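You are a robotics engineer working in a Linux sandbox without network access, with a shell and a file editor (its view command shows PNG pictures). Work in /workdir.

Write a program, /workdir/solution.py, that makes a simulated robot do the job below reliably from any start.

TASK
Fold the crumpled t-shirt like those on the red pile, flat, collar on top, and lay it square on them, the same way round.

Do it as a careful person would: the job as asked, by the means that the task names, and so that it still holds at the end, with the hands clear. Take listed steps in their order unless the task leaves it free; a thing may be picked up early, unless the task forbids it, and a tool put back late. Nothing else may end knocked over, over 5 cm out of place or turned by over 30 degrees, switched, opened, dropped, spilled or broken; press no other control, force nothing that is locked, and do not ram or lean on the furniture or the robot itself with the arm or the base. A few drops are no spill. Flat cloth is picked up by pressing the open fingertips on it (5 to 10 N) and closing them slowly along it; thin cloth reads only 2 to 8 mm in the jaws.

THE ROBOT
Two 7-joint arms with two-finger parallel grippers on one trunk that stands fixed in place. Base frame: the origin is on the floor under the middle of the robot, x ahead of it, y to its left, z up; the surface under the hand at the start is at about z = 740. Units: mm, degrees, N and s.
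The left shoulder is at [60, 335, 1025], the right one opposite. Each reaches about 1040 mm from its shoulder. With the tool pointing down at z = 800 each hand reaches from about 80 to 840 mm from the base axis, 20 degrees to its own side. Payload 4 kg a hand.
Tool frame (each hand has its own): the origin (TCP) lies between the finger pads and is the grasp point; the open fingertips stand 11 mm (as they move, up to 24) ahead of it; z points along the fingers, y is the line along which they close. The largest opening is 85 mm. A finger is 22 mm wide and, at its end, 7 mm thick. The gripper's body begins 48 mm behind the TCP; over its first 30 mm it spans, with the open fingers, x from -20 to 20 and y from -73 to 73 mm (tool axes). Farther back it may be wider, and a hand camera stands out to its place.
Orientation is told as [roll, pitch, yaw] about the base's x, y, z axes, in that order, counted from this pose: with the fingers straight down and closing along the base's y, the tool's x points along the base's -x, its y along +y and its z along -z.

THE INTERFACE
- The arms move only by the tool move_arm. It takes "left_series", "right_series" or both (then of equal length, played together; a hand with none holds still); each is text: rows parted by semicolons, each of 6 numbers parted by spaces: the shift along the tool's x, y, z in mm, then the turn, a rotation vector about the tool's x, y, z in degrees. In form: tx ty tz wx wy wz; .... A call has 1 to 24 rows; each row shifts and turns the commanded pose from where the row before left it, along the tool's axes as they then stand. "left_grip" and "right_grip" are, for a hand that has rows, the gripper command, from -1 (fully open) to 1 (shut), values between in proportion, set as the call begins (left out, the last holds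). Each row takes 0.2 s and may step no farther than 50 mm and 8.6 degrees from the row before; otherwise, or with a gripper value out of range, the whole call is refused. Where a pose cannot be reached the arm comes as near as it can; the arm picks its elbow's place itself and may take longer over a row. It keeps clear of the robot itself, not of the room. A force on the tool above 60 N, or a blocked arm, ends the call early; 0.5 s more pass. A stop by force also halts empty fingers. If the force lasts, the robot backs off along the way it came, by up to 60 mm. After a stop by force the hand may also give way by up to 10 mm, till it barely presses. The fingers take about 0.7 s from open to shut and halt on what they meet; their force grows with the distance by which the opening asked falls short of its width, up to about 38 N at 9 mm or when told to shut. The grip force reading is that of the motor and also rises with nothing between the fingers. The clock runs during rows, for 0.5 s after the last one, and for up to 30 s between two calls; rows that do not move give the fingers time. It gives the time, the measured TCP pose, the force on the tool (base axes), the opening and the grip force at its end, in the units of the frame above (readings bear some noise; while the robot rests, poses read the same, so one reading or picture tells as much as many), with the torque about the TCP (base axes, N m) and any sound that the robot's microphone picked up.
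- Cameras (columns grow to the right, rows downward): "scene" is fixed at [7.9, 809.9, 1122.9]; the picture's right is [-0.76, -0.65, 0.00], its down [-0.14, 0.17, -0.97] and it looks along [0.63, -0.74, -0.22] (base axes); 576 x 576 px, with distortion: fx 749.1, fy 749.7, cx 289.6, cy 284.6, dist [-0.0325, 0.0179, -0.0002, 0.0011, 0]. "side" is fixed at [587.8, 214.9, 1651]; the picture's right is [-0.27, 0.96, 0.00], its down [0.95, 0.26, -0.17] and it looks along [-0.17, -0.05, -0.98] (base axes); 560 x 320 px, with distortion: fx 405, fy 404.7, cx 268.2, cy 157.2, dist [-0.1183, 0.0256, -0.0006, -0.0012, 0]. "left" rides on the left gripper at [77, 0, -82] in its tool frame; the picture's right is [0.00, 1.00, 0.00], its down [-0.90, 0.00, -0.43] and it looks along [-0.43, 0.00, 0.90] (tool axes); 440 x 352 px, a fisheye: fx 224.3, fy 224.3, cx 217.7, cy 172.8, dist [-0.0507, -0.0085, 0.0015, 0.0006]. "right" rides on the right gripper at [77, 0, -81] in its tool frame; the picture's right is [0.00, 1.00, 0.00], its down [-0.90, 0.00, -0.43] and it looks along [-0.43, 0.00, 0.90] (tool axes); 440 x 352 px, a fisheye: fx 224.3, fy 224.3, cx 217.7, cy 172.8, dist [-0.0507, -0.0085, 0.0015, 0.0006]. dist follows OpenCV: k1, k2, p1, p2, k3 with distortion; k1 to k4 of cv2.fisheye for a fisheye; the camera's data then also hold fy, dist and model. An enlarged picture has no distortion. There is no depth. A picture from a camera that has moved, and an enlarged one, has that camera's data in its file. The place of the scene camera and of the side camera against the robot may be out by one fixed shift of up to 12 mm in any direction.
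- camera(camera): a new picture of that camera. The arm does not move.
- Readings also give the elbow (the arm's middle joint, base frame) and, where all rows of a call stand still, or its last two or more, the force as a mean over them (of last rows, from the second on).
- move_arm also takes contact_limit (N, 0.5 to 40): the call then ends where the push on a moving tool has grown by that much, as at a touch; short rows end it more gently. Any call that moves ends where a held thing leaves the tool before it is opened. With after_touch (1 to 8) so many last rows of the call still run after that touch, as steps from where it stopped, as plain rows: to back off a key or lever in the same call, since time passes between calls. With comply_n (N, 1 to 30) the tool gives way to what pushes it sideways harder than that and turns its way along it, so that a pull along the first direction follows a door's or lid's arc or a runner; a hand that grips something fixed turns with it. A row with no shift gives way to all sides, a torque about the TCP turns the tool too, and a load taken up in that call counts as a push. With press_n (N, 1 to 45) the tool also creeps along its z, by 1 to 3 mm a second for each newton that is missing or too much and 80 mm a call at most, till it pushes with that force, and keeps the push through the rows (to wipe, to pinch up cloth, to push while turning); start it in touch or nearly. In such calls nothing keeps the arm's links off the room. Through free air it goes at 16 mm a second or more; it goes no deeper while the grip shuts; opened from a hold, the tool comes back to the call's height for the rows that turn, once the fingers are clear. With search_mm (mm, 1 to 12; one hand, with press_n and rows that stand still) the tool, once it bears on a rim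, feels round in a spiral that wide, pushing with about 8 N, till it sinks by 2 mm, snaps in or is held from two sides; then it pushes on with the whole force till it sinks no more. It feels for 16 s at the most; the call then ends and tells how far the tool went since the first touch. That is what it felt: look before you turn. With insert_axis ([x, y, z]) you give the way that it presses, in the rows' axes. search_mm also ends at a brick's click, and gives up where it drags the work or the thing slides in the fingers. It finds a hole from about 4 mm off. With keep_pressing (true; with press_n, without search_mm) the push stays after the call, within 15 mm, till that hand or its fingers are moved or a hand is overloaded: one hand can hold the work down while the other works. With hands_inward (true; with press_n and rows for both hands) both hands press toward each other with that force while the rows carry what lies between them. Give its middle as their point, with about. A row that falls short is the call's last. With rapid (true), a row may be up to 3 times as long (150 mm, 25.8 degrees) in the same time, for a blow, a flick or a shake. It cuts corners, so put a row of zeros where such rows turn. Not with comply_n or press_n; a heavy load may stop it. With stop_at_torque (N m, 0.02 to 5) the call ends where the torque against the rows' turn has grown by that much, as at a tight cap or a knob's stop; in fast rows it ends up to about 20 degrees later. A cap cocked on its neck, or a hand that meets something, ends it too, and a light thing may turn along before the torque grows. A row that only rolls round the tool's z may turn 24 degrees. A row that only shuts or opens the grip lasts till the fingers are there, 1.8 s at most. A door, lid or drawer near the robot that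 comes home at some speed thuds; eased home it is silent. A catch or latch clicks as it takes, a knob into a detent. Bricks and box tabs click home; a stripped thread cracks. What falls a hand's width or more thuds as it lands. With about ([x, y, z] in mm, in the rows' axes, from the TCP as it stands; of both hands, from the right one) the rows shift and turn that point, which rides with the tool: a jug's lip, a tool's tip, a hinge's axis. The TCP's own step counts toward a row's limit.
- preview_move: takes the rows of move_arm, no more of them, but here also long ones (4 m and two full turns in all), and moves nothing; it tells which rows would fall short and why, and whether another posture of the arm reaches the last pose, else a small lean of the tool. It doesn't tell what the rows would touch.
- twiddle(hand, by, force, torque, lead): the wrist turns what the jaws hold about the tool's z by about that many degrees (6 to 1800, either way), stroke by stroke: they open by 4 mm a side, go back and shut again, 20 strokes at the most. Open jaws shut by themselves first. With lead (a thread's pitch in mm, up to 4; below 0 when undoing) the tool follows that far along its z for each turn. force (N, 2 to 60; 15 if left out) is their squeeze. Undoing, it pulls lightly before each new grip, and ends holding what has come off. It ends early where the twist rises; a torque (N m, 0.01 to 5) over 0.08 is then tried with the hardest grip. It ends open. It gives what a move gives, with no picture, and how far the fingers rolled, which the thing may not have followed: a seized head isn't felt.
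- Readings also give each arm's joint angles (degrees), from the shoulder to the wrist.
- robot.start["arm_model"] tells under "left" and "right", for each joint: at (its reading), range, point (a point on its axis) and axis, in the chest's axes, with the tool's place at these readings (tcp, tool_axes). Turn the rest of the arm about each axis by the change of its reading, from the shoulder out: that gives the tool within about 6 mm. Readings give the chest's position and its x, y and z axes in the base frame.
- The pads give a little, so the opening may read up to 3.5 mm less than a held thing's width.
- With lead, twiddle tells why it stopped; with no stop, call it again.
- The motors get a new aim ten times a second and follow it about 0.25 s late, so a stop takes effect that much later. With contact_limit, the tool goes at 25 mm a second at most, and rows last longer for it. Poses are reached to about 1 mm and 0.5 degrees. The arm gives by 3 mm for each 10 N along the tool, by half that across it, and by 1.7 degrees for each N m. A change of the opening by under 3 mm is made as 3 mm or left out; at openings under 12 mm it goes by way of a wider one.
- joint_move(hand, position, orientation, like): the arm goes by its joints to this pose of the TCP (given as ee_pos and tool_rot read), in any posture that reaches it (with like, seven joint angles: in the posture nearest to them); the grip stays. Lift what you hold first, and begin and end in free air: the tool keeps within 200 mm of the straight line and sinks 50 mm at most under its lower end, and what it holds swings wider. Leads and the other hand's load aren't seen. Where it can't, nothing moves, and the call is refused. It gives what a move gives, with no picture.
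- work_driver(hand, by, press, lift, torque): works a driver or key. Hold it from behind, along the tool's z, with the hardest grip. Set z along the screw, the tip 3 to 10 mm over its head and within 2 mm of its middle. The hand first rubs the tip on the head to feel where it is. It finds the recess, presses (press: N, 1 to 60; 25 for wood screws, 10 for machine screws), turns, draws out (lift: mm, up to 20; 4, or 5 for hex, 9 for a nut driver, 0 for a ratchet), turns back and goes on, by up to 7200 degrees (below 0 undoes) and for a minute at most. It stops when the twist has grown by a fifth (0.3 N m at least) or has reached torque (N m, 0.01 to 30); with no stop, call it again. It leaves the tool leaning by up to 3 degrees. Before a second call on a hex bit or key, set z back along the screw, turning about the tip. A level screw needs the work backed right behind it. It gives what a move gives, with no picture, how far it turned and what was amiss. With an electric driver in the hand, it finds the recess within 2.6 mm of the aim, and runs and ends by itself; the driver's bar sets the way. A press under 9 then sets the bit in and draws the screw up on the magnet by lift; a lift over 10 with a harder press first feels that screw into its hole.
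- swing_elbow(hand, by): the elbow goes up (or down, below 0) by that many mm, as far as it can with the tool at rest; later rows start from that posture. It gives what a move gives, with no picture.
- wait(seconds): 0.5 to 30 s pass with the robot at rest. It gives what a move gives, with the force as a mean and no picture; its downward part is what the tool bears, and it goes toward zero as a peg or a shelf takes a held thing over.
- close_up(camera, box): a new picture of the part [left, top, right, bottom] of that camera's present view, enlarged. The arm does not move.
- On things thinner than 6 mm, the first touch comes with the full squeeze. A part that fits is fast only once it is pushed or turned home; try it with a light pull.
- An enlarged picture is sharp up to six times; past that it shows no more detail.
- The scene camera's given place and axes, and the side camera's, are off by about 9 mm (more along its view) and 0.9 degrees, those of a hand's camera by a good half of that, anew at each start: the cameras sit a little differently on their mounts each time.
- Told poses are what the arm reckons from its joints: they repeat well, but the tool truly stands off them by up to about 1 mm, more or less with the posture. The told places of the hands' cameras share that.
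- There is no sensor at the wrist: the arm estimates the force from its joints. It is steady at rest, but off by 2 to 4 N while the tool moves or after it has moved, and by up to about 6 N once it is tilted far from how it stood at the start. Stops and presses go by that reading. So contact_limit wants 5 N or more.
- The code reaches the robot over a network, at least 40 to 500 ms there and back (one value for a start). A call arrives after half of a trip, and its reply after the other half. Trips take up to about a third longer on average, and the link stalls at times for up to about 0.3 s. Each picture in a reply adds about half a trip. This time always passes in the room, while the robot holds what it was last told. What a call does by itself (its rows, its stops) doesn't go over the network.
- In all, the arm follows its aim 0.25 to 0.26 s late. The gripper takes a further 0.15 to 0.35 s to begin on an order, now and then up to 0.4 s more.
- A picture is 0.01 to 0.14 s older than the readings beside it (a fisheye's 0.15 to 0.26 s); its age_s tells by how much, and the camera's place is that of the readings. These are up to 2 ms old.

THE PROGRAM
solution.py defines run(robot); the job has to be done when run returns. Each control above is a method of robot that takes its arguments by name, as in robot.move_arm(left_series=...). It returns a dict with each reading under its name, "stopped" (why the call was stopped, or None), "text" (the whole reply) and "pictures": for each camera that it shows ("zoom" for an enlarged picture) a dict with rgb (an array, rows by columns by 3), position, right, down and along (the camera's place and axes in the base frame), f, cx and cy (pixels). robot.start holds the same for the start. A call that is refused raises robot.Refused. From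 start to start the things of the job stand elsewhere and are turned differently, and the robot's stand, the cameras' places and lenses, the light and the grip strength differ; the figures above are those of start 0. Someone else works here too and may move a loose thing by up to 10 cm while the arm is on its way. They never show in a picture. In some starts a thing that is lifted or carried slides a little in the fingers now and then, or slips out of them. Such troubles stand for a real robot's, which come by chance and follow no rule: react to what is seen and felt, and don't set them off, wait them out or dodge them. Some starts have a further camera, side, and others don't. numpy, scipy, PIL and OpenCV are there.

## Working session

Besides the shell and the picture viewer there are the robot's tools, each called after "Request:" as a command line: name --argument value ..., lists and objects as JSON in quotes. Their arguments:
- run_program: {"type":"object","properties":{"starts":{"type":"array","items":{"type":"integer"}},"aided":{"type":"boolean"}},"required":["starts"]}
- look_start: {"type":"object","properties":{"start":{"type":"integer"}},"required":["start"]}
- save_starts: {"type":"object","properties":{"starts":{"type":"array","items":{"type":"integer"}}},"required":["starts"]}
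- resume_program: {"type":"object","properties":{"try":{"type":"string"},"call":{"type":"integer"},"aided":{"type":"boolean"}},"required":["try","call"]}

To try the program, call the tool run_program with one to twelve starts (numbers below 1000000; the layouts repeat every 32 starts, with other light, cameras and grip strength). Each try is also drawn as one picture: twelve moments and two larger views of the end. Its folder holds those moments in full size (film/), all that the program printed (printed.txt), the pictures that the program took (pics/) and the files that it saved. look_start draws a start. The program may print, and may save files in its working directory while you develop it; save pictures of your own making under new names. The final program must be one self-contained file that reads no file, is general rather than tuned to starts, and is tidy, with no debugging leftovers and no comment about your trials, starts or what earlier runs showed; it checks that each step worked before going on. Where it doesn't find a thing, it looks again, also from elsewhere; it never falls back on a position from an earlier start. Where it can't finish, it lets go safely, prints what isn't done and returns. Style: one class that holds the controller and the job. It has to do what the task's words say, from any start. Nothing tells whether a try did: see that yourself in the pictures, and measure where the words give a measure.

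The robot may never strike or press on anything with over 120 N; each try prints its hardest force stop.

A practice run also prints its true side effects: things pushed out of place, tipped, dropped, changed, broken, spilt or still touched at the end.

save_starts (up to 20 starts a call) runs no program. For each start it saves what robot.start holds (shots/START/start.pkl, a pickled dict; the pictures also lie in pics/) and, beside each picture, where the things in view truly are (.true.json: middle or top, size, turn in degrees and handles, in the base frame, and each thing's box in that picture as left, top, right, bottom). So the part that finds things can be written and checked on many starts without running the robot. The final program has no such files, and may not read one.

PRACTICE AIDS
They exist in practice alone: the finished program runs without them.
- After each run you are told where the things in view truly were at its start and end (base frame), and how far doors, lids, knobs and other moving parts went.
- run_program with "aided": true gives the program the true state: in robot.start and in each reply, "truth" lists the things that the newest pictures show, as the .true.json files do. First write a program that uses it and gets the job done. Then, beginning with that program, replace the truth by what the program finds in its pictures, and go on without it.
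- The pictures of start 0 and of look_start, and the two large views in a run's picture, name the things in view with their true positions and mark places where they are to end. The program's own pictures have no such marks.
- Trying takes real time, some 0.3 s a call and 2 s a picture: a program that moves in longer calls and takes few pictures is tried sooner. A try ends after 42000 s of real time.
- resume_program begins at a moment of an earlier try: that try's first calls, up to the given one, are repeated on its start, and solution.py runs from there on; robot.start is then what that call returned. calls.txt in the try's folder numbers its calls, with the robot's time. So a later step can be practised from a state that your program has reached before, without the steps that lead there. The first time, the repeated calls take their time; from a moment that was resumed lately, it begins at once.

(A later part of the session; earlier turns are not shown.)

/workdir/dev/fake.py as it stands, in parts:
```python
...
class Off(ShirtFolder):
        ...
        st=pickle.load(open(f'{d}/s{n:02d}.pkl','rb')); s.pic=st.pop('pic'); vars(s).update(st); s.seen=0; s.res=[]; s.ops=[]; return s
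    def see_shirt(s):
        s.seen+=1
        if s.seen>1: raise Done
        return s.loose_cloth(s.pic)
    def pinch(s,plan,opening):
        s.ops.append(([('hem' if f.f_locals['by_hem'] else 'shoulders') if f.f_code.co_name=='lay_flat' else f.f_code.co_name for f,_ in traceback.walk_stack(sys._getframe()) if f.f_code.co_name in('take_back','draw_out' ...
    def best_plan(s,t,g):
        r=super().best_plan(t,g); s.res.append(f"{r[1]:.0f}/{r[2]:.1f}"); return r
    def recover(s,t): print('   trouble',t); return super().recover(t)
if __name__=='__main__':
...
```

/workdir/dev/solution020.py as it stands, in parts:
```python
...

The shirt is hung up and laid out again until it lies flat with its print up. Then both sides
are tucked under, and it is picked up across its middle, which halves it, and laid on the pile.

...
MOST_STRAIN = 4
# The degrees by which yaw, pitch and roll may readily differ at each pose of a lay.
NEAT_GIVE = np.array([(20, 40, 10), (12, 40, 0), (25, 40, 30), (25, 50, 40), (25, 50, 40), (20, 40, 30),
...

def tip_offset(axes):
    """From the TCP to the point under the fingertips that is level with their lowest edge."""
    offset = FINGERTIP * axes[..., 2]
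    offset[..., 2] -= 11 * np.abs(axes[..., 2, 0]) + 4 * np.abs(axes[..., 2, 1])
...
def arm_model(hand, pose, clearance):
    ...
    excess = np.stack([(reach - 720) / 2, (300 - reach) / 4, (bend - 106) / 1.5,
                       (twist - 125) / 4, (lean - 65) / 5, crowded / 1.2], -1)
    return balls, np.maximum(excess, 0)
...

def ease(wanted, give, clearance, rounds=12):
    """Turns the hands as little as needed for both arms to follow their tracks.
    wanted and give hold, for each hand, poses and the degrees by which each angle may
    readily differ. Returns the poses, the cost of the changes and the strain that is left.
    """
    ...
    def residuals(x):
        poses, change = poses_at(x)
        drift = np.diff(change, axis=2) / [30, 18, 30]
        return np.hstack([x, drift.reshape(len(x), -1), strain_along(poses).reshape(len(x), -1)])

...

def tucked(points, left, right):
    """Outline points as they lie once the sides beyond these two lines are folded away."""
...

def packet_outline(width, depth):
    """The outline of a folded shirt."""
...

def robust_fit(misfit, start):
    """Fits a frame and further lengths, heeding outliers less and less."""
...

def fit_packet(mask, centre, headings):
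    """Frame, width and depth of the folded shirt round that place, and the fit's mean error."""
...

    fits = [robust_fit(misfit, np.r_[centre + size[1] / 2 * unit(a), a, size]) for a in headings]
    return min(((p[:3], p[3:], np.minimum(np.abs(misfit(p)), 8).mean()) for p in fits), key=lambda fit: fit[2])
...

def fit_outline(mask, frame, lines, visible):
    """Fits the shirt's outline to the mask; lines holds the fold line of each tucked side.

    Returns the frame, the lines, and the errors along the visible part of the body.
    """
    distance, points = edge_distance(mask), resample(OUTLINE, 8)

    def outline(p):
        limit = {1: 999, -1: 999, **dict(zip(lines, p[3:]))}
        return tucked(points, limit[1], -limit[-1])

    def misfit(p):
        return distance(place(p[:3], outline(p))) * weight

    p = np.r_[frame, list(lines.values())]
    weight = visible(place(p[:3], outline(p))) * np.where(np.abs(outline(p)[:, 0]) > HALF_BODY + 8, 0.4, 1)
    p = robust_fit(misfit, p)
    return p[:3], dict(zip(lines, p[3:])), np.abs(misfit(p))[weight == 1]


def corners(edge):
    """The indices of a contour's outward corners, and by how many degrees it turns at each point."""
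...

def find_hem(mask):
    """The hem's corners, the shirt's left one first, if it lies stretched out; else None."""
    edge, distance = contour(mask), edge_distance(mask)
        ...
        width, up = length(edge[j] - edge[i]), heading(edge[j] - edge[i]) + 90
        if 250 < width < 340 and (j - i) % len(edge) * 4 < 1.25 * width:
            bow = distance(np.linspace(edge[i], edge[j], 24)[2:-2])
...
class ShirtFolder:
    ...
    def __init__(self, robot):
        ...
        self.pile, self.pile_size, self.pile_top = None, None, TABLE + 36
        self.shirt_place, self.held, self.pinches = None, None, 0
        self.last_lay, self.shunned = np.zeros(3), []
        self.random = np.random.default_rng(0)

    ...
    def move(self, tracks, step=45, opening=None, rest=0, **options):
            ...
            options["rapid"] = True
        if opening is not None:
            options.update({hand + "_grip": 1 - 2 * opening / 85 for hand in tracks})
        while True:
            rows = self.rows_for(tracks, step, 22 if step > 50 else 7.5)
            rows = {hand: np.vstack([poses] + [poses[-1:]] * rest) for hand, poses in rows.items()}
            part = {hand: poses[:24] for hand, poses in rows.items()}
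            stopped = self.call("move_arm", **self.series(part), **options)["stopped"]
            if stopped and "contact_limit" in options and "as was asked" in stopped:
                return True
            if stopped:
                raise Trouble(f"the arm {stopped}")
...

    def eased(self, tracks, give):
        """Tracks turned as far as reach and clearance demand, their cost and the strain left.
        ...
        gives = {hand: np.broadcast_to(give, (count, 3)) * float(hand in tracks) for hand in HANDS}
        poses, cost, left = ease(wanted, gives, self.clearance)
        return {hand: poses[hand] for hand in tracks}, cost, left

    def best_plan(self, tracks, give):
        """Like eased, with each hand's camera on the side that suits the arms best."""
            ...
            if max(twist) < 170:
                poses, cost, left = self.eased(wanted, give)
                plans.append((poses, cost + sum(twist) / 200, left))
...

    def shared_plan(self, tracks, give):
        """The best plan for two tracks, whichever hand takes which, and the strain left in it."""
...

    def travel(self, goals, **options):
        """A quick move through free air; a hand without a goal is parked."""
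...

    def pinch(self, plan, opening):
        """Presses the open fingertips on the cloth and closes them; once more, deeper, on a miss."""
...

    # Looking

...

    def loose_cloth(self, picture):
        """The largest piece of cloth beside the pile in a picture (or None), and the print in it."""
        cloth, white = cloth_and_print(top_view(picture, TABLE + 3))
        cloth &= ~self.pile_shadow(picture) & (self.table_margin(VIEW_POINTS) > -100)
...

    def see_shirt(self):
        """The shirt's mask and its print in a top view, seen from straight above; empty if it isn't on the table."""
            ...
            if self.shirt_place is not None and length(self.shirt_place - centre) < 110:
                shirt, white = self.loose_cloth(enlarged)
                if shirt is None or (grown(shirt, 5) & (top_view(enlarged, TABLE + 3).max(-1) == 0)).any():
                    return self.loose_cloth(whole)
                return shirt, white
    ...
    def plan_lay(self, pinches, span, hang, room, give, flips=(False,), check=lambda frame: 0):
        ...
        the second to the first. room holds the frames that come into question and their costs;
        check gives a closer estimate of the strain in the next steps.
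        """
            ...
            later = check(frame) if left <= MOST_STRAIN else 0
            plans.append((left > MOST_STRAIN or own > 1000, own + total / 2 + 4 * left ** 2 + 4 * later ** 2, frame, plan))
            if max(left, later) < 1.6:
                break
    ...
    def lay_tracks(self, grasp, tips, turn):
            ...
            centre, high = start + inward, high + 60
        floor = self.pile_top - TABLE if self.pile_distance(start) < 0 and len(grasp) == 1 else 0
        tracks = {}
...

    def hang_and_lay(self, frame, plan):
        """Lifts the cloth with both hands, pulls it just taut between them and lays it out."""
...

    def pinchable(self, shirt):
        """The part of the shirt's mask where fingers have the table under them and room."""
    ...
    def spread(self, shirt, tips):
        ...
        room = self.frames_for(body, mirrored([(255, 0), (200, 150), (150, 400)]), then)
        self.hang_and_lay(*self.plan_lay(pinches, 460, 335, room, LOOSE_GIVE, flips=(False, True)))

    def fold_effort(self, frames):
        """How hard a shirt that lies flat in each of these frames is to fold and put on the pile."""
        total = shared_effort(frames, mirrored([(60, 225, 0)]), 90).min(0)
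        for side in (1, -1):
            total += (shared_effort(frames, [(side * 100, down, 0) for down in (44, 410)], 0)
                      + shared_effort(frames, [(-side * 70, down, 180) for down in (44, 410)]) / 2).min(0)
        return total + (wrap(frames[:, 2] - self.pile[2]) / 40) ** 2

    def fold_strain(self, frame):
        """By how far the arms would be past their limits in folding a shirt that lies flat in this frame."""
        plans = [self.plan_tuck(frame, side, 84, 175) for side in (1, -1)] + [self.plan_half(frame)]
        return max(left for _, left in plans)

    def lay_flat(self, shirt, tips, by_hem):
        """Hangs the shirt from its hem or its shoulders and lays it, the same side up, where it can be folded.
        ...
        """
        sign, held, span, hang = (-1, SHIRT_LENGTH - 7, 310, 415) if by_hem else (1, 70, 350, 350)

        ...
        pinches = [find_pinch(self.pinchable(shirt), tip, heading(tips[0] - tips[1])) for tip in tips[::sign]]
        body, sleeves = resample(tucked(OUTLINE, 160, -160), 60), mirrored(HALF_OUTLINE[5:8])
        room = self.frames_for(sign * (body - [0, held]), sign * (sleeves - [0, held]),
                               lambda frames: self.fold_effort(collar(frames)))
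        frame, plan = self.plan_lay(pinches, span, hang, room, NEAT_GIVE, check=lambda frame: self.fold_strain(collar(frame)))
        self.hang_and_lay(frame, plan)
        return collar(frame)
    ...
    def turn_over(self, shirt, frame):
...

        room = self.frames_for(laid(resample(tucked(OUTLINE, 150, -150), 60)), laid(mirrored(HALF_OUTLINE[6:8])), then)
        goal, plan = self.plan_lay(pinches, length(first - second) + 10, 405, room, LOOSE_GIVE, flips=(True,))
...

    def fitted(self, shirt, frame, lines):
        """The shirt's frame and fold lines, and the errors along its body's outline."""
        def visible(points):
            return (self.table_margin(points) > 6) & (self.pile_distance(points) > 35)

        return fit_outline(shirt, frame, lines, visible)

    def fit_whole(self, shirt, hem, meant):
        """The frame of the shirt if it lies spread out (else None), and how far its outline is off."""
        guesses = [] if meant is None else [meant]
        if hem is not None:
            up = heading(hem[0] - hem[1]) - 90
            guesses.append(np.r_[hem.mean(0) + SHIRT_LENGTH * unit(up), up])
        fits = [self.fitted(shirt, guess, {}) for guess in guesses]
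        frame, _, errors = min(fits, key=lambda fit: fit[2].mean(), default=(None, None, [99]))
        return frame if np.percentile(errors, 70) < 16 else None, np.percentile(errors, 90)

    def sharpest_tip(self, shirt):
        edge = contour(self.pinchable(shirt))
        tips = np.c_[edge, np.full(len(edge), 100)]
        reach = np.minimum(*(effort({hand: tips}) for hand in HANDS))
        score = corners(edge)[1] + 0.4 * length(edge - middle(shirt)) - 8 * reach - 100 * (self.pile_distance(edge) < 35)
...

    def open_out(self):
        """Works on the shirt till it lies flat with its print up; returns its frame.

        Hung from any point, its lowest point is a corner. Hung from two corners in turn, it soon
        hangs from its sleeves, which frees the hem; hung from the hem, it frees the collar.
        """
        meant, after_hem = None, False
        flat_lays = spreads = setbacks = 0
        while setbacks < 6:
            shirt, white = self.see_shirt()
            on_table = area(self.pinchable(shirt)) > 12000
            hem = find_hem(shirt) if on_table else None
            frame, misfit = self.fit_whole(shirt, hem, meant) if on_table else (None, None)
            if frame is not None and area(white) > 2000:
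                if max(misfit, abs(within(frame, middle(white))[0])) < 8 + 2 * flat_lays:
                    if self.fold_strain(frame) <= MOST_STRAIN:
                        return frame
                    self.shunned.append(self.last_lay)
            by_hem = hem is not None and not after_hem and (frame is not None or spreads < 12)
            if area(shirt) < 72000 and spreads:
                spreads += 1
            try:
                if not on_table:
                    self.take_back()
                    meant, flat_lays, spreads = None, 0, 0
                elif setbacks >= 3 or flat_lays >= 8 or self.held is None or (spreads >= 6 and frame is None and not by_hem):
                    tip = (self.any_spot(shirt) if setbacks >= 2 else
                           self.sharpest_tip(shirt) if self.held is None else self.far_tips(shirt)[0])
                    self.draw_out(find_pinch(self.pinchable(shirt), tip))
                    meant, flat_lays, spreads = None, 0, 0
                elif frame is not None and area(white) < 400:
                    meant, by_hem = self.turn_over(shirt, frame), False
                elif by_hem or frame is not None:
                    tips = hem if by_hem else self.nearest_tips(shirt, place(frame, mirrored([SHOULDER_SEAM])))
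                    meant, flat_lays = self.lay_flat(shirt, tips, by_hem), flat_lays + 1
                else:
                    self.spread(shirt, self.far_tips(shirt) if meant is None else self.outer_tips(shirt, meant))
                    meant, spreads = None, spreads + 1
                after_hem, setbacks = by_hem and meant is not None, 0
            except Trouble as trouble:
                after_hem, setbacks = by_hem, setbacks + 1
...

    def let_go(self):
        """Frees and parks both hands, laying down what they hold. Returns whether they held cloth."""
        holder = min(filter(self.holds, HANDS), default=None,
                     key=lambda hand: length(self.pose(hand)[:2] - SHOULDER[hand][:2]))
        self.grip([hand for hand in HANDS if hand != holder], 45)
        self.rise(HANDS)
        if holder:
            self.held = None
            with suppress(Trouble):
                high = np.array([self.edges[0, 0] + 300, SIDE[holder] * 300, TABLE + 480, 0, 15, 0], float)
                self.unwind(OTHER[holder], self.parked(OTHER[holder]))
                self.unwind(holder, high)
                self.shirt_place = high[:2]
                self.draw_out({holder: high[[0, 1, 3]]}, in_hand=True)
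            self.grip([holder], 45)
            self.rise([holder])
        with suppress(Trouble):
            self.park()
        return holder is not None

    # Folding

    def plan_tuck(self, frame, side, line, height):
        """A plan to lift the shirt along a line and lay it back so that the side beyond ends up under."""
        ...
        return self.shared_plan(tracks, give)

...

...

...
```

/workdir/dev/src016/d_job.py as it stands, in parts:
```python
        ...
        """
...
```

```bash
cd /workdir; cat > dev/t2.py <<'E'
from ed import *
# ---- head
sub('a_head','''The shirt is hung up and laid out again until it lies flat with its print up. Then both sides
are tucked under, and it is picked up across its middle, which halves it, and laid on the pile.''',
'''The shirt is hung up and laid out again until it lies flat with its print up. Then both sides
and the lower half are tucked under, and the packet, if it is neat, is laid on the pile.''')
cut('a_head','# The degrees by which yaw','\n\ndef tip_offset','''# The degrees by which yaw, pitch and roll may readily differ at each pose of a lay, and from
# one pose to the next. A hand that turns in the plane of the cloth it holds twists a fold open.
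NEAT_GIVE = np.array([(20, 40, 10), (12, 40, 0), (25, 40, 30), (25, 50, 40), (25, 50, 40), (20, 40, 30),
                      (15, 30, 15), (30, 40, 40)], float)
LOOSE_GIVE = np.array([(30, 40, 10), (25, 40, 0), (50, 40, 30)] + [(90, 50, 50)] * 3 + [(90, 35, 30), (90, 40, 40)], float)
LOOSE_DRIFT, FOLD_DRIFT = (30, 18, 30), (2, 2, 30)
''')
sub('a_head','(twist - 125) / 4','(twist - 140) / 4')
sub('a_head','def ease(wanted, give, clearance, rounds=12):','def ease(wanted, give, drift, clearance, rounds=12):')
sub('a_head','''    readily differ. Returns the poses, the cost of the changes and the strain that is left.''',
'''    readily differ; drift is how much of that may come about between two poses. Returns the
    poses, the cost of the changes and the strain that is left.''')
sub('a_head','''        drift = np.diff(change, axis=2) / [30, 18, 30]
        return np.hstack([x, drift.reshape(len(x), -1), strain_along(poses).reshape(len(x), -1)])''',
'''        parts = x, np.diff(change, axis=2) / drift, strain_along(poses)
        return np.hstack([part.reshape(len(x), -1) for part in parts])''')
# ---- see
cut('b_see','def tucked(','def packet_outline','''def tucked(points, left, right, hem=SHIRT_LENGTH):
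    """Outline points as they lie once all that is beyond these lines is folded away."""
    x = np.clip(points[:, 0], -right, left)
    top = np.interp(np.abs(x), *HALF_OUTLINE[:7].T)
    return np.stack([x, np.clip(points[:, 1], top, hem)], -1)


''')
cut('b_see','def fit_outline(','def corners','''def fit_outline(mask, frame, lines, visible):
    """Fits the shirt's outline to the mask; lines holds the fold line of each tucked side.

    Returns the frame, the shirt's length, the lines, and the errors along the visible part of the body.
    """
    distance, points = edge_distance(mask), resample(OUTLINE, 8)
    start = np.r_[frame, SHIRT_LENGTH - 10, list(lines.values())]

    def outline(p):
        limit = {1: 999, -1: 999, **dict(zip(lines, p[4:]))}
        return tucked(points + (points[:, 1:] > 400) * [0, 20], limit[1], limit[-1], p[3])

    def misfit(p):
        return np.r_[distance(place(p[:3], outline(p))) * weight, 0.1 * (p - start)[3:]]

    weight = visible(place(frame, outline(start))) * np.where(np.abs(outline(start)[:, 0]) > HALF_BODY + 8, 0.4, 1)
    p = robust_fit(misfit, start, 45)
    return p[:3], p[3], dict(zip(lines, p[4:])), np.abs(misfit(p))[:len(points)][weight == 1]


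''')
cut('b_see','def robust_fit(','def fit_packet','''def robust_fit(misfit, start, leeway):
    """Fits a frame and further lengths, these within a leeway, heeding outliers less and less."""
    room = np.r_[[np.inf] * 3, [leeway] * (len(start) - 3)]
    bounds = start - room, start + room
    for scale in (12, 3):
        start = optimize.least_squares(misfit, start, bounds=bounds, loss="cauchy", f_scale=scale,
                                       x_scale=[1, 1, 0.3] + [1] * (len(start) - 3)).x
    return start


''')
sub('b_see','unit(a), a, size]) for a','unit(a), a, size], 80) for a')
sub('b_see','''def find_hem(mask):
    """The hem's corners, the shirt's left one first, if it lies stretched out; else None."""''',
'''def find_hem(mask, frame=None):
    """The hem's corners, the shirt's left one first, if it lies stretched out (about as in that frame); else None."""''')
sub('b_see','''        if 250 < width < 340 and (j - i) % len(edge) * 4 < 1.25 * width:''',
'''        if 250 < width < 340 and (j - i) % len(edge) * 4 < 1.25 * width and (frame is None or abs(wrap(up - frame[2])) < 45):''')
# ---- ctl
sub('c_ctl','''        self.shirt_place, self.held, self.pinches = None, None, 0
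        self.last_lay, self.shunned = np.zeros(3), []
''','''        self.shirt_place, self.shirt_length, self.held = None, SHIRT_LENGTH, None
        self.pinches, self.last_lay, self.shunned = 0, np.zeros(3), []
''')
sub('c_ctl','''        if opening is not None:
            options.update({hand + "_grip": 1 - 2 * opening / 85 for hand in tracks})
''','''        if opening is not None:
            options.update({hand + "_grip": 1 - 2 * opening / 85 for hand in tracks})
        holders = [hand for hand in tracks if opening is None and self.holds(hand)]
''')
sub('c_ctl','''["stopped"]
            if stopped and "contact''','''["stopped"]
            if not all(map(self.holds, holders)):
                raise Trouble("the cloth slipped from the fingers")
            if stopped and "contact''')
sub('c_ctl','def eased(self, tracks, give):','def eased(self, tracks, give, drift=LOOSE_DRIFT):')
sub('c_ctl','ease(wanted, gives, self.clearance)','ease(wanted, gives, drift, self.clearance)')
sub('c_ctl','def best_plan(self, tracks, give):','def best_plan(self, tracks, give, drift=LOOSE_DRIFT):')
sub('c_ctl','self.eased(wanted, give)','self.eased(wanted, give, drift)')
cut('c_ctl','    def shared_plan','    def travel','''    def fold_plan(self, tracks, give):
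        """The best plan for the tracks of a fold, whichever hand takes which, its cost and its strain."""
        return min((self.best_plan(dict(zip(order, tracks)), give, FOLD_DRIFT)
                    for order in itertools.permutations(HANDS, len(tracks))), key=lambda plan: plan[1])

''')
cut('c_ctl','    def pinch(','    # Looking','''    def approach(self, plan, opening):
        """Brings the open hands over their pinches, in postures from which the arms can follow the plan."""
        self.park()
        with suppress(Trouble):
            higher = {hand: poses[:1] + [0, 0, 50, 0, 0, 0] for hand, poses in plan.items()}
            for hand, poses in self.eased(higher, 25)[0].items():
                self.unwind(hand, poses[0])
        self.travel({hand: poses[0] for hand, poses in plan.items()}, opening=opening)
        self.rehearse({hand: poses[1:-1] for hand, poses in plan.items()})

    def pinch(self, plan, opening, thickness=0):
        """Presses the open fingertips on the cloth and closes them; once more, deeper, if they get too little."""
        self.pinches += 1
        if self.pinches > MOST_PINCHES:
            raise OutOfTries("the shirt couldn't be folded")
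        self.approach(plan, opening)
        again = list(plan)
        for deeper, rise in ((0, -36), (1.5, 20)):
            self.move({hand: [np.r_[plan[hand][1, :2], self.pose(hand)[2] + rise, plan[hand][1, 3:]]] for hand in again},
                      opening=opening)
            self.touch_down({hand: plan[hand][1] - [0, 0, deeper, 0, 0, 0] for hand in again})
            self.grip(again, 0)
            again = [hand for hand in plan if not self.holds(hand) or self.state[hand + "_width"] < thickness]
            if not again or deeper and all(map(self.holds, plan)):
                return
            self.grip(again, opening)
        self.grip(plan, opening)
        raise Trouble("a pinch missed the cloth")

    def leave(self, poses):
        """Takes the open hands off the cloth."""
        try:
            self.move({hand: [pose] for hand, pose in poses.items()})
        except OutOfReach:
            self.rise(poses)

    def lay_down(self, tracks, step, release):
        """Follows the tracks, gently to their last pose but one, lets go there and leaves by the last."""
        self.move({hand: poses[:-2] for hand, poses in tracks.items()}, step=step)
        self.move({hand: poses[-2:-1] for hand, poses in tracks.items()}, contact_limit=15)
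        self.grip(tracks, release)
        self.leave({hand: poses[-1] for hand, poses in tracks.items()})

    def smooth_down(self, tracks, forward):
        """Like lay_down, but the fingers open on the cloth and stroke it forward, which undoes their pleat."""
        def short_of_end(back, up):
            return {hand: np.r_[poses[-2, :2] - back * forward, TABLE + up, poses[-2, 3:]] for hand, poses in tracks.items()}

        self.move({hand: [*poses[:-3], short_of_end(85, 65)[hand], short_of_end(22, 24)[hand]]
                   for hand, poses in tracks.items()}, step=49)
        self.touch_down(short_of_end(36, 1))
        self.grip(tracks, 44)
        self.move({hand: [pose] for hand, pose in short_of_end(6, -1.5).items()}, contact_limit=15)
        self.leave(short_of_end(6, 70))

''')
sub('c_ctl','''    def loose_cloth(self, picture):''','''    def loose_cloth(self, picture, height=3):''')
sub('c_ctl','cloth_and_print(top_view(picture, TABLE + 3))','cloth_and_print(top_view(picture, TABLE + height))')
sub('c_ctl','def see_shirt(self):','def see_shirt(self, height=3):')
sub('c_ctl','''                shirt, white = self.loose_cloth(enlarged)
                if shirt is None or (grown(shirt, 5) & (top_view(enlarged, TABLE + 3).max(-1) == 0)).any():
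                    return self.loose_cloth(whole)''','''                shirt, white = self.loose_cloth(enlarged, height)
                if shirt is None or (grown(shirt, 5) & (top_view(enlarged, TABLE + height).max(-1) == 0)).any():
                    return self.loose_cloth(whole, height)''')
# ---- d_job
sub('d_job','check gives a closer estimate of the strain in the next steps.','check gives a closer estimate of what the next steps cost.')
sub('d_job','4 * left ** 2 + 4 * later ** 2, frame, plan))\n            if max(left, later) < 1.6:','4 * left ** 2 + later, frame, plan))\n            if left < 1.6 and later < 12:')
cut('d_job','    def hang_and_lay','    def pinchable','''    iron = True

    def hang_and_lay(self, frame, plan, smooth=False):
        """Lifts the cloth with both hands, pulls it just taut between them and lays it out."""
        apart = length(plan["left"][:, :2] - plan["right"][:, :2])
        span = min(0.95 * apart[1], apart[4])
        self.pinch(plan, 32)
        self.move(self.spanned(plan, span, slice(2, 5)), step=49)
        taut = self.move({hand: poses[4:5] for hand, poses in plan.items()}, contact_limit=6)
        span = max(span, length(self.pose("left")[:2] - self.pose("right")[:2]) - (18 if taut else 4))
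        if smooth and self.iron:
            self.smooth_down(self.spanned(plan, span, slice(4, None)), unit(frame[2]))
        else:
            self.lay_down(self.spanned(plan, span, slice(4, None)), 49, 32)
        self.held, self.shirt_place = place(frame, mirrored([(span / 2, 12)])), place(frame, (0, 170))

''')
sub('d_job','self.plan_lay(pinches, 460, 335','self.plan_lay(pinches, 450, 335')
cut('d_job','    def fold_effort','    def lay_flat','''    def fold_effort(self, frames):
        """A quick estimate of how hard a shirt that lies flat in each of these frames is to fold."""
        total = (shared_effort(frames, mirrored([(58, 225, 0)]), 90) + shared_effort(frames, mirrored([(58, 85, 200)]))).min(0)
        for side in (1, -1):
            total += (2 * shared_effort(frames, [(side * 100, down, 0) for down in (44, 410)], 0)
                      + shared_effort(frames, [(-side * 70, down, 180) for down in (44, 410)])).min(0)
        return total + (wrap(frames[:, 2]) / 60) ** 2

    def fold_cost(self, frame):
        """What it costs to fold a shirt that lies flat in this frame, and the greatest strain in it."""
        plans = [self.plan_tuck(frame, side, 84, 175) for side in (1, -1)] + [self.plan_half(frame)]
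        return sum(plan[1] for plan in plans), max(plan[2] for plan in plans)

''')
sub('d_job','(-1, SHIRT_LENGTH - 7, 310, 415) if by_hem else (1, 70, 350, 350)','(-1, SHIRT_LENGTH - 7, 297, 415) if by_hem else (1, 70, 324, 350)')
sub('d_job','tucked(OUTLINE, 160, -160)','tucked(OUTLINE, 160, 160)')
sub('d_job','tucked(OUTLINE, 150, -150)','tucked(OUTLINE, 150, 150)')
sub('d_job','''check=lambda frame: self.fold_strain(collar(frame)))
        self.hang_and_lay(frame, plan)''','''check=lambda frame: self.fold_cost(collar(frame))[0])
        self.hang_and_lay(frame, plan, smooth=True)''')
E
python3 dev/t2.py && echo ok
```

```text
ok
```

```bash
cd /workdir; cat > dev/t2.py <<'E'
from ed import *
cut('e_job','    def fitted(','    def sharpest_tip','''    def fitted(self, shirt, frame, lines):
        """The shirt's frame, length and fold lines, and the errors along its body's outline."""
        def visible(points):
            return (self.table_margin(points) > 6) & (self.pile_distance(points) > 35)

        return fit_outline(shirt, frame, lines, visible)

    def fit_whole(self, shirt, white, hem, meant):
        """The frame of the shirt if it lies spread out (else None), and by how far it isn't flat with its print up."""
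        guesses = [] if meant is None else [meant]
        if hem is not None:
            up = heading(hem[0] - hem[1]) - 90
            guesses.append(np.r_[hem.mean(0) + SHIRT_LENGTH * unit(up), up])
        fits = [fit for fit in (self.fitted(shirt, guess, {}) for guess in guesses) if np.percentile(fit[3], 70) < 16]
        if not fits:
            return None, np.inf
        frame, self.shirt_length, _, errors = min(fits, key=lambda fit: fit[3].mean())
        aside = abs(within(frame, middle(white))[0]) if area(white) > 2000 else np.inf
        return frame, max(np.percentile(errors, 90), aside, (SHIRT_LENGTH - self.shirt_length) / 2)

''')
cut('e_job','    def open_out(','    def recover','''    def open_out(self):
        """Works on the shirt till it lies flat with its print up; returns its frame.

        Hung from any point, its lowest point is a corner. Hung from two corners in turn, it soon
        hangs from its sleeves, which frees the hem; hung from the hem, it frees the collar.
        """
        meant, steps, setbacks = None, [], 0
        while setbacks < 6:
            shirt, white = self.see_shirt()
            step, hem, frame = "take back", None, None
            if area(self.pinchable(shirt)) > 12000:
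                hem = find_hem(shirt, meant)
                frame, misfit = self.fit_whole(shirt, white, hem, meant)
                flat_lays = steps.count("hem") + steps.count("shoulders")
                if flat_lays and misfit < 8 + 2 * flat_lays:
                    if self.fold_cost(frame)[1] <= MOST_STRAIN:
                        return frame
                    self.shunned.append(self.last_lay)
                step = "draw out" if setbacks >= 3 or flat_lays >= 8 else self.next_step(steps, shirt, white, hem, frame)
            elif setbacks >= 2:
                raise OutOfTries("the shirt is out of sight or out of reach")
            steps = [] if step in ("take back", "draw out") else steps + [step]
            try:
                meant, setbacks = self.take_step(step, shirt, hem, meant if frame is None else frame, setbacks), 0
            except Trouble as trouble:
                setbacks += 1
                if self.recover(trouble):
                    meant, steps = None, []
        raise Trouble("the shirt couldn't be laid flat")

    def next_step(self, steps, shirt, white, hem, frame):
        """What to do with the shirt as it lies, after these steps since it was last drawn out."""
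        if frame is not None and area(white) < 400:
            return "turn over"
        if hem is not None and steps[-1:] != ["hem"] and (frame is not None or len(steps) < 12):
            return "hem"
        if frame is not None:
            return "shoulders"
        patience = 6 if area(shirt) > 72000 else 4
        return "spread" if self.held is not None and steps.count("spread") < patience else "draw out"

    def take_step(self, step, shirt, hem, frame, setbacks):
        """Handles the shirt, which lies about in that frame if one is known. Returns the frame meant for it, or None."""
        if step == "hem":
            return self.lay_flat(shirt, hem, by_hem=True)
        if step == "shoulders":
            return self.lay_flat(shirt, self.nearest_tips(shirt, place(frame, mirrored([SHOULDER_SEAM]))), by_hem=False)
        if step == "turn over":
            return self.turn_over(shirt, frame)
        if step == "spread":
            self.spread(shirt, self.far_tips(shirt) if frame is None else self.outer_tips(shirt, frame))
        elif step == "draw out":
            tip = (self.any_spot(shirt) if setbacks >= 2 else
                   self.sharpest_tip(shirt) if self.held is None else self.far_tips(shirt)[0])
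            self.draw_out(find_pinch(self.pinchable(shirt), tip))
        else:
            self.take_back()
        return None

''')
cut('e_job','    def let_go(',None,'''    def let_go(self):
        """Frees and parks both hands, laying down what they hold. Returns whether they held cloth."""
        holder = min(filter(self.holds, HANDS), default=None,
                     key=lambda hand: length(self.pose(hand)[:2] - SHOULDER[hand][:2]))
        self.grip([hand for hand in HANDS if hand != holder], 45)
        self.rise(HANDS)
        if holder:
            with suppress(Trouble):
                self.unwind(OTHER[holder], self.parked(OTHER[holder]))
            self.put_down(holder)
        with suppress(Trouble):
            self.park()
        return holder is not None

    def put_down(self, hand):
        """Lays the shirt that hangs from this hand out as a strip, or else lowers it on a free place."""
        spots = np.linspace(self.edges[0] + 250, (self.edges[0, 0] + 250, self.edges[1, 1] - 250), 30)
        spot = spots[(np.abs(spots[:, 1] - SIDE[hand] * 280) + 9 * np.maximum(170 - self.pile_distance(spots), 0)).argmin()]
        high, low = self.eased({hand: [(*spot, TABLE + up, self.bearing(hand, spot), 0, 0) for up in (470, 60)]}, 40)[0][hand]
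        self.held, self.shirt_place = None, spot
        with suppress(Trouble):
            self.unwind(hand, high)
            self.draw_out({hand: high[[0, 1, 3]]}, in_hand=True)
        if self.holds(hand):
            with suppress(Trouble):
                self.travel({hand: low})
        self.grip([hand], 45)
        self.rise([hand])

    # Folding

    taper, half_opening, stack_opening, stack_style = 4, 70, 55, 0

    def plan_tuck(self, frame, side, line, height):
        """A plan to lift the shirt along a line and lay it back so that the side beyond ends up under."""
        path = [(0, 90, 0), (0, -0.5, 0), (-0.8 * height, height, 0), (-0.95 * height, height - 5, 0),
                (-65, 55, 20), (-15, 20, 30), (20, 6, 30), (10, 70, 15)]
        tracks = [[(*place(frame, (side * (line + wider + out), down)), TABLE + up, frame[2], 0, -side * roll)
                   for out, up, roll in path] for wider, down in ((-self.taper, 44), (self.taper, self.shirt_length - 17))]
        return self.fold_plan(tracks, [(14, 45, roll) for roll in (10, 0, 30, 30, 20, 20, 20, 40)])

    def plan_half(self, frame):
        """A plan to lift the strip across its middle and lay it back so that its lower half ends up under."""
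        fold = self.pile_size[1] + 3
        path = [(0, 90, 0), (0, -1, 0), (-85, 125, 12), (-140, 205, 25), (-104, 197, 25), (-4, 150, 20),
                (76, 50, 20), (106, 8, 35), (130, 70, 25)]
        tracks = [[(*place(frame, (side * 58, fold + down)), TABLE + up, frame[2] + 90, 0, -lean) for down, up, lean in path]
                  for side in (1, -1)]
        return self.fold_plan(tracks, [(14, 35, roll) for roll in (10, 4, 30, 35, 35, 30, 25, 20, 40)])

    def plan_stack(self, frame, depth):
        """A plan to take the packet by the middle of its fold and draw it, collar last, over the pile."""
        top, end = self.pile_top + 6, (self.pile_size[1] + depth) / 2 - 37
        goal = np.r_[self.pile[:2], frame[2] + wrap(self.pile[2] - frame[2])]
        path = [(frame, depth - 18, TABLE + 95, 20), (frame, depth - 18, TABLE + 6, 20), (frame, depth - 90, TABLE + 150, 10),
                (frame, depth - 150, top + 255, 10), (goal, -45, top + 250, 10), (goal, -45, top + 205, 10),
                (goal, end - 66, top + 50, 20), (goal, end - 33, top + 29, 28), (goal, end, top + 8, 35), (goal, end + 24, top + 60, 25)]
        if self.stack_style:
            path[-4:-1] = [(goal, end - 66, top + 60, 30), (goal, end + 2, top + 36, 50), (goal, end - 4, top + 8, 50)]
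        track = [(*place(at, (0, down)), z, at[2] + 90, 0, -lean) for at, down, z, lean in path]
        return self.fold_plan([track], [(8, 30, roll) for roll in (15, 8, 30, 40, 40, 40, 25, 25, 15, 40)])

    def fold(self, plan, opening, thickness=0):
        """Carries out a plan from fold_plan."""
        tracks, _, left = plan
        if left > 2 * MOST_STRAIN:
            raise OutOfReach("the arms can't reach the fold")
        self.pinch(tracks, opening, thickness)
        self.held = None
        self.lay_down({hand: poses[2:] for hand, poses in tracks.items()}, 35, 24)

    def fold_sides(self, frame):
        """Tucks both sides under; returns the frame in the middle of the strip that is left."""
        lines, half = {}, self.pile_size[0] / 2 - 1
        first = min((1, -1), key=lambda side: length(place(frame, (side * 150, 200)) - self.pile_middle))
        for side, height in ((first, 190), (-first, 165)):
            line = half - 1 - 0.5 * (lines[first] - half) if lines else half - 3
            self.fold(self.plan_tuck(frame, side, line, height), 30)
            shirt, white = self.see_shirt()
            if area(white) < 2000:
                raise Trouble("the print isn't on top after a tuck")
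            frame, self.shirt_length, lines, errors = self.fitted(
                shirt, np.r_[place(frame, (side * 15, 0)), frame[2]], {**lines, side: line})
            if np.percentile(errors, 90) > 14 or abs(lines[side] - half) > 20:
                raise Trouble("a side didn't fold under neatly")
        return np.r_[place(frame, ((lines[1] - lines[-1]) / 2, 0)), frame[2]]

    def fold_in_half(self, strip):
        """Tucks the strip's lower half under; returns the packet's frame, its depth and its flaws."""
        self.fold(self.plan_half(strip), self.half_opening, 5.5)
        self.shirt_place = place(strip, (0, 250))
        shirt, white = self.see_shirt(15)
        if area(white) < 2000:
            raise Trouble("the print isn't on top after the last fold")
        frame, size, _ = fit_packet(shirt, middle(shirt), [strip[2]])
        return frame, size[1], self.flaws(shirt, white, frame, size)

    def flaws(self, cloth, white, frame, size):
        """How far a packet, fitted with this frame and size, is off in each respect, as shares of what may pass."""
        edge, wanted = within(frame, contour(cloth)), self.pile_size + 6
        beyond = box_distance(edge, size * [-0.5, 0], size * [0.5, 1])
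        missing = edge_distance(cloth)(place(frame, resample(packet_outline(*size), 6)))
        return {"its size is off": np.abs([size - wanted, np.ptp(edge, axis=0) - wanted - 4]).max() / 20,
                "a part sticks out": beyond.max() / 13,
                "it isn't square": missing.max() / 18,
                "its collar isn't in the middle": abs(within(frame, middle(white))[0]) / 14}

    def inspect(self):
        """The flaws of the shirt that lies on the pile."""
        picture = self.look(self.pile_middle, 230)[1]
        cloth = cloth_and_print(top_view(picture, self.pile_top + 15))[0]
        white = cloth_and_print(top_view(picture, self.pile_top + 30))[1] & (self.pile_distance(VIEW_POINTS) < 0)
        if area(white) < 2000:
            return {"its print isn't on top": np.inf}
        stack = max(regions(cloth, 0), key=lambda part: area(part & grown(white, 20)))
        frame, size, _ = fit_packet(stack, self.pile_middle, [self.pile[2]])
        edge, reach = within(self.pile, contour(stack)) - [0, self.pile_size[1] / 2], self.pile_size / 2 + 3
        return {**self.flaws(stack, white, frame, size),
                "its edges are off": np.abs([edge.min(0) + reach, edge.max(0) - reach]).max() / 20,
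                "it isn't in the middle": np.abs(within(self.pile, middle(white)) - PRINT_MIDDLE).max() / 18,
                "it lies askew": abs(wrap(frame[2] - self.pile[2])) / 7}

    def faults(self, flaws):
        """Those flaws that are too great, in words."""
        return ", ".join(flaw for flaw, share in flaws.items() if share > 1)

    def work(self):
        """Does the job, starting afresh where a step fails. Returns what is still amiss, or None."""
        self.survey()
        for _ in range(8):
            try:
                frame, depth, flaws = self.fold_in_half(self.fold_sides(self.open_out()))
                last_try = self.pinches > MOST_PINCHES - 15
                if self.faults(flaws) and not last_try:
                    raise Trouble(self.faults(flaws))
                self.measure_pile()
                self.fold(self.plan_stack(frame, depth), self.stack_opening)
                self.shirt_place = None
                amiss = self.faults(self.inspect())
                if not amiss or last_try:
                    break
            except Trouble as trouble:
                amiss = str(trouble)
                self.recover(trouble)
        return amiss or None
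''')
sub('d_job','floor = self.pile_top - TABLE if','floor = self.pile_top - TABLE + 4 if')
# dev
sub('y_dev',"'held','taper','grasp_x','grasp_opening')","'held','shirt_length')")
sub('y_dev',"s.taper,s.grasp_x,s.grasp_opening)","s.par())")
sub('y_dev',"    def vary(s): pass\n","""    def vary(s): pass
    def par(s): return f'iron{int(s.iron)} t{s.taper} h{s.half_opening} o{s.stack_opening} s{s.stack_style}'
    def fold_in_half(s,strip):
        frame,depth,r=super().fold_in_half(strip); log('  * PACKET',s.n,frame,round(depth),{k[-10:]:round(float(v),2) for k,v in r.items()},'in strip',within(strip,frame[:2]),s.par())
        return frame,depth,({} if s.again and max(r.values())<2.2 else r)
    def flaws(s,cloth,white,frame,size):
        log('  * size',size,'print',within(frame,middle(white))); return super().flaws(cloth,white,frame,size)
""")
sub('y_dev',"log(f'  * fit {r[0]} { {k:round(float(v)) for k,v in r[1].items()} } body {np.percentile(r[2],[50,70,90,100])}","log(f'  * fit {r[0]} { {k:round(float(v)) for k,v in r[2].items()} } len {r[1]:.0f} body {np.percentile(r[3],[50,70,90,100])}")
sub('y_dev',"""    def see_shirt(s):
        shirt,white=super().see_shirt()""","""    def see_shirt(s,height=3):
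        shirt,white=super().see_shirt(height)""")
sub('y_dev',"def pinch(s,plan,opening):","def pinch(s,plan,opening,thickness=0):")
sub('y_dev',"super().pinch(plan,opening)","super().pinch(plan,opening,thickness)")
sub('y_dev',"'turn_over','fold_sides')]\n        op=op[-1] if op else 'half'; log('  * OP',op,s.last_lay)","'turn_over','fold_sides','fold_in_half')]\n        op=op[-1].replace('fold_in_','') if op else 'stack'; log('  * OP',op,s.last_lay,s.par())")
sub('y_dev',"""    def best_plan(s,tracks,give):
        r=super().best_plan(tracks,give)""","""    def best_plan(s,tracks,give,drift=LOOSE_DRIFT):
        r=super().best_plan(tracks,give,drift)""")
E
python3 dev/t2.py && echo ok
sed -i 's/def see_shirt(s):/def see_shirt(s,height=3):/; s/def pinch(s,plan,opening):/def pinch(s,plan,opening,thickness=0):/; s/def best_plan(s,t,g):/def best_plan(s,t,g,d=LOOSE_DRIFT):/; s/super().best_plan(t,g)/super().best_plan(t,g,d)/' dev/fake.py
cat > dev/t.py <<'E'
from fake import *
# fits on hem/shoulder results
import re
for d in G('runs/020_*'):
    op=None; out=[]
    for l in open(d+'/log.txt'):
        if '* OP' in l: op=l.split()[2]; lay=np.array(re.search(r'\[([^]]*)\]',l).group(1).split(),float)
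        elif '* trouble' in l: op=None
        elif '* SEE' in l and op in('hem','shoulders'):
            n=int(l.split()[2]); b=Off(FakeRobot()).setup(d,n); shirt,white=b.loose_cloth(b.pic)
            fr=np.r_[place(lay,(0,428)),lay[2]+180] if op=='hem' else np.r_[place(lay,(0,-70)),lay[2]]
            f,L,_,e=b.fitted(shirt,fr,{}); out.append(f'{n}{op[0]}:L{L:.0f} e{np.percentile(e,90):.0f}'); op=None
    print(d[14:],' | '.join(out))
E
python3 dev/t.py
```

```text
ok
12 6h:L415 e4 | 7s:L427 e6
13 6h:L413 e6 | 7s:L387 e23 | 8h:L398 e5 | 18h:L408 e9 | 20h:L380 e66 | 22h:L397 e27 | 25h:L381 e40 | 27h:L387 e16 | 29h:L410 e10
14 9h:L416 e5 | 10s:L417 e5 | 11h:L409 e5 | 12s:L412 e4 | 13h:L404 e8 | 14s:L414 e4
15 7h:L440 e10 | 8s:L424 e4 | 16h:L416 e3 | 17s:L426 e3 | 22h:L425 e15 | 23s:L428 e4
16 6h:L418 e5 | 7s:L424 e4 | 14h:L433 e6 | 21h:L430 e12 | 22s:L423 e3 | 23h:L428 e5
17 7h:L401 e8 | 9h:L380 e41 | 14h:L400 e14 | 16h:L396 e14 | 19h:L390 e11 | 26h:L398 e6 | 27s:L411 e7 | 28h:L402 e7 | 29s:L409 e4 | 30h:L399 e4 | 31s:L409 e3 | 32h:L404 e6
18 6h:L418 e6 | 7s:L422 e4 | 13h:L402 e33 | 15h:L380 e80 | 19h:L427 e4 | 28h:L416 e7 | 30h:L422 e4
19 11h:L405 e7 | 14h:L410 e10 | 15s:L420 e7 | 16h:L411 e6 | 17s:L419 e5 | 26h:L414 e4 | 27s:L418 e3 | 28h:L414 e4 | 29s:L420 e3
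20 6h:L414 e13 | 12h:L414 e9 | 13s:L423 e5 | 20h:L420 e7 | 21s:L421 e2
21 7h:L420 e8 | 9h:L414 e8 | 10s:L422 e4 | 19h:L416 e5 | 20s:L423 e4 | 29h:L407 e7 | 30s:L420 e4 | 31h:L419 e6 | 36h:L426 e3
22 10h:L415 e9 | 11s:L431 e6 | 21h:L402 e7 | 23h:L427 e14
23 6h:L412 e6 | 10h:L404 e6 | 12h:L401 e9 | 14h:L406 e5 | 15s:L419 e6 | 16h:L423 e5 | 25h:L410 e5 | 29h:L414 e12 | 31h:L407 e9 | 32s:L421 e4
```

```bash
cd /workdir; cat > dev/t.py <<'E'
from fake import *
import re
S={}
for f in G('runs/0[12]*_start*/s01.pkl'):
    S[int(re.search(r'start(\d+)',f).group(1))%32]=f
ks=sorted(S)[int(sys.argv[1])::2]
for k in ks:
    b=Off(FakeRobot()).setup(S[k][:-8],1)
    if np.ndim(b.edges)!=2: print(k,'old'); continue
    y=np.clip(max(b.pile_middle[1]+380,100),-200,b.edges[1,1]-260); f0=np.array([b.edges[0,0]+470,y,0.])
    shirt=filled(place(f0,OUTLINE)); b.shirt_place=place(f0,(0,200)); t0=time.time()
    try: f=b.lay_flat(shirt,place(f0,[(157,435),(-157,435)]),True)
    except Trouble as e: print(k,e); continue
    t1=time.time()-t0; out=[]
    for nm,p,y0 in (('tL',b.plan_tuck(f,1,84,180),f[2]),('tR',b.plan_tuck(f,-1,84,180),f[2]),('half',b.plan_half(f),f[2]+90),('st',b.plan_stack(np.r_[place(f,(0,134)),f[2]],226),f[2]+90)):
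        out.append(f"{nm} {p[1]:.0f}/{p[2]:.1f} "+' '.join(f"{h[0]}({wrap(t[1,3]-y0,180):.0f},{t[1,4]:.0f},{t[1,5]:.0f}>{t[-2,5]:.0f})" for h,t in p[0].items()))
    print(k,'near',b.edges[0,0],'pile',b.pile.round(),'frame',f.round(),f'{t1:.0f}s','\n     ',' | '.join(out),flush=True)
E
(python3 dev/t.py 0 > /tmp/o0 2>&1 &) ; python3 dev/t.py 1 > /tmp/o1 2>&1; sleep 8; cat /tmp/o0 /tmp/o1
```

```text
0 near 284.0 pile [708. -26.  -7.] frame [750. 383.  20.] 42s 
      tL 6/0.1 l(-0,15,0>-30) r(1,5,0>-3) | tR 1/0.0 l(-0,7,0>24) r(0,-0,0>30) | half 6/0.2 l(0,11,-0>-19) r(-1,-13,3>34) | st 1/0.2 l(0,-1,18>35)
2 near 324.0 pile [ 735. -185.   30.] frame [776. 110.   0.] 51s 
      tL 3/0.1 l(1,12,0>-30) r(-1,2,0>16) | tR 5/0.0 r(-1,18,0>30) l(0,0,0>30) | half 2/0.2 l(-0,1,-0>-26) r(-0,-2,-0>35) | st 1/0.0 r(-0,-0,-20>-35)
4 near 182.0 pile [ 623. -407.  327.] frame [667.  34.  10.] 9s 
      tL 1/0.0 l(0,1,0>-30) r(-0,-0,0>-29) | tR 1/0.1 r(-0,7,0>32) l(0,-9,0>25) | half 5/0.6 l(-5,-4,-0>-35) r(-1,3,-0>25) | st 0/0.0 r(-0,-2,-20>-33)
6 near 334.0 pile [ 745. -134.  328.] frame [820. 293.  20.] 31s 
      tL 5/0.1 l(0,7,0>-28) r(-1,-6,0>-6) | tR 6/0.3 l(-3,29,0>33) r(3,1,0>25) | half 4/0.1 l(-0,7,-0>-35) r(-1,-8,4>34) | st 1/0.0 r(0,2,-20>-35)
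8 near 282.0 pile [ 624. -379.  338.] frame [734.  35.   0.] 7s 
      tL 3/0.3 l(1,1,0>-30) r(-1,-12,0>-29) | tR 2/0.0 r(-0,12,0>30) l(0,0,0>-30) | half 1/0.0 l(0,0,0>-32) r(0,-2,0>35) | st 1/0.0 r(-0,-5,-20>-26)
10 near 282.0 pile [595.  13. 355.] frame [ 767. -325.  350.] 46s 
      tL 4/0.1 r(1,4,0>-22) l(-0,1,0>16) | tR 14/0.7 r(-0,29,0>16) l(-1,-4,0>1) | half 4/0.1 l(0,-9,-1>-34) r(-0,8,0>17) | st 1/0.0 r(-0,-3,-17>-35)
12 near 230.0 pile [ 583. -323.   -1.] frame [715.  94.  10.] 10s 
      tL 2/1.3 l(0,3,0>-29) r(-0,-3,0>-31) | tR 5/0.6 r(-2,5,0>29) l(1,5,0>-25) | half 1/0.0 l(-0,-1,-0>-35) r(0,-1,-0>35) | st 4/0.1 r(-0,1,20>9)
14 near 196.0 pile [513. 112. 362.] frame [ 648. -189.    0.] 17s 
      tL 2/0.1 r(-1,-7,0>-30) l(0,1,0>-30) | tR 4/0.1 r(-0,11,0>26) l(1,-10,0>10) | half 9/0.2 l(-0,9,-0>32) r(1,-13,-0>-6) | st 1/0.1 l(0,-6,20>30)
16 near 284.0 pile [ 708. -435.   10.] frame [736. -25.   0.] 8s 
      tL 1/0.0 l(0,12,0>-30) r(0,-0,0>-30) | tR 1/0.0 r(-0,9,0>31) l(0,-6,0>33) | half 1/0.0 l(-0,-1,-0>-35) r(-0,-0,-0>34) | st 1/0.0 r(-0,-0,-20>-35)
18 near 224.0 pile [524. -45.  15.] frame [710. 342.  20.] 10s 
      tL 3/0.3 l(0,9,0>-30) r(-0,-3,0>-8) | tR 3/0.2 l(1,-3,0>17) r(0,1,0>23) | half 5/0.2 l(0,1,-0>-8) r(0,-3,-2>34) | st 1/0.0 l(0,-5,18>35)
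1 near 182.0 pile [ 500. -398.  -20.] frame [654. -10.   0.] 8s 
      tL 1/0.0 l(0,4,0>-29) r(-1,-4,0>-30) | tR 1/0.0 r(-0,1,0>30) l(0,-6,0>30) | half 2/0.1 l(-0,-3,0>-24) r(-0,2,0>29) | st 4/0.0 l(-0,7,20>36)
3 near 178.0 pile [536. -20.   5.] frame [653. 443.  30.] 40s 
      tL 6/0.4 l(-0,9,0>-31) r(-1,-4,0>-2) | tR 2/0.2 l(0,-1,0>30) r(0,2,0>17) | half 8/0.4 l(1,14,-0>-11) r(0,-16,0>33) | st 2/0.0 r(0,-1,20>35)
5 near 228.0 pile [ 707. -192.  356.] frame [714. 226.  20.] 9s 
      tL 2/0.0 l(0,10,0>-32) r(-0,-6,0>-27) | tR 9/0.0 l(2,27,0>37) r(-0,-0,0>19) | half 2/0.1 l(0,3,0>-32) r(0,-5,-0>34) | st 0/0.0 r(0,0,-20>-35)
7 near 284.0 pile [723.  82. 338.] frame [ 750. -220.  340.] 9s 
      tL 5/0.2 r(1,27,0>-32) l(0,-1,0>-29) | tR 1/0.1 r(-0,2,0>30) l(0,-3,0>30) | half 1/0.0 l(-0,-2,0>-35) r(-0,0,-0>34) | st 1/0.0 l(-0,0,20>35)
9 near 182.0 pile [494.  37. 332.] frame [ 674. -201.    0.] 39s 
      tL 4/0.1 r(-2,-5,0>-28) l(0,-3,0>-30) | tR 6/0.3 r(-0,19,0>27) l(0,5,0>-6) | half 19/1.1 l(-6,-15,1>-35) r(-3,14,1>10) | st 4/0.3 l(0,-2,20>12)
11 near 234.0 pile [ 645. -403.   22.] frame [686.  20.   0.] 8s 
      tL 1/0.3 l(0,3,0>-32) r(-0,1,0>22) | tR 1/0.1 r(-0,6,0>29) l(0,-0,0>33) | half 2/0.0 l(0,2,-0>-31) r(0,-4,-0>31) | st 1/0.0 r(0,0,-20>-35)
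13 near 184.0 pile [ 518. -315.  361.] frame [656.   5.   0.] 8s 
      tL 1/0.1 l(0,1,0>-30) r(-0,-6,0>-31) | tR 1/0.1 r(-0,2,0>30) l(0,-5,0>31) | half 2/0.2 l(0,1,0>-28) r(0,-2,-0>24) | st 3/0.0 l(-0,9,20>34)
15 near 174.0 pile [576.  99.  18.] frame [ 626. -210.    0.] 41s 
      tL 3/0.0 r(0,-12,0>-30) l(0,-6,0>-30) | tR 5/0.0 r(-0,11,0>28) l(1,-13,0>6) | half 16/0.6 l(-8,-8,-0>-35) r(-1,7,0>-7) | st 0/0.0 l(0,0,20>35)
17 near 286.0 pile [ 750. -223.   29.] frame [738.  80.   0.] 17s 
      tL 7/0.9 l(-0,24,0>-47) r(0,3,0>-28) | tR 3/0.0 l(-1,8,0>10) r(0,-0,0>29) | half 2/0.0 l(0,2,0>-24) r(0,-4,0>35) | st 1/0.0 r(-0,-1,-20>-35)
19 near 180.0 pile [ 609. -268.   24.] frame [665.  79.  10.] 8s 
      tL 1/0.0 l(0,5,0>-30) r(-0,-6,0>-28) | tR 1/0.0 r(-0,8,0>30) l(0,-6,0>29) | half 2/0.4 l(-2,1,-0>-35) r(-0,-2,-0>29) | st 2/0.1 r(0,5,-20>-24)
21 near 288.0 pile [642.  90. 335.] frame [ 754. -263.  340.] 11s 
      tL 6/0.2 r(-2,23,0>-30) l(-0,3,0>-29) | tR 2/0.2 r(-0,16,0>32) l(0,-1,0>24) | half 2/0.1 l(-0,-4,0>-34) r(-0,3,0>30) | st 1/0.0 l(-0,1,20>28)
23 near 334.0 pile [ 605. -359.   20.] frame [786. -40.   0.] 17s 
      tL 7/0.3 l(3,5,0>-31) r(-0,-0,0>-25) | tR 2/0.3 r(-1,9,0>33) l(0,-5,0>27) | half 1/0.0 l(-0,-1,-0>-35) r(0,-1,-0>35) | st 1/0.0 r(0,5,-20>-28)
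```

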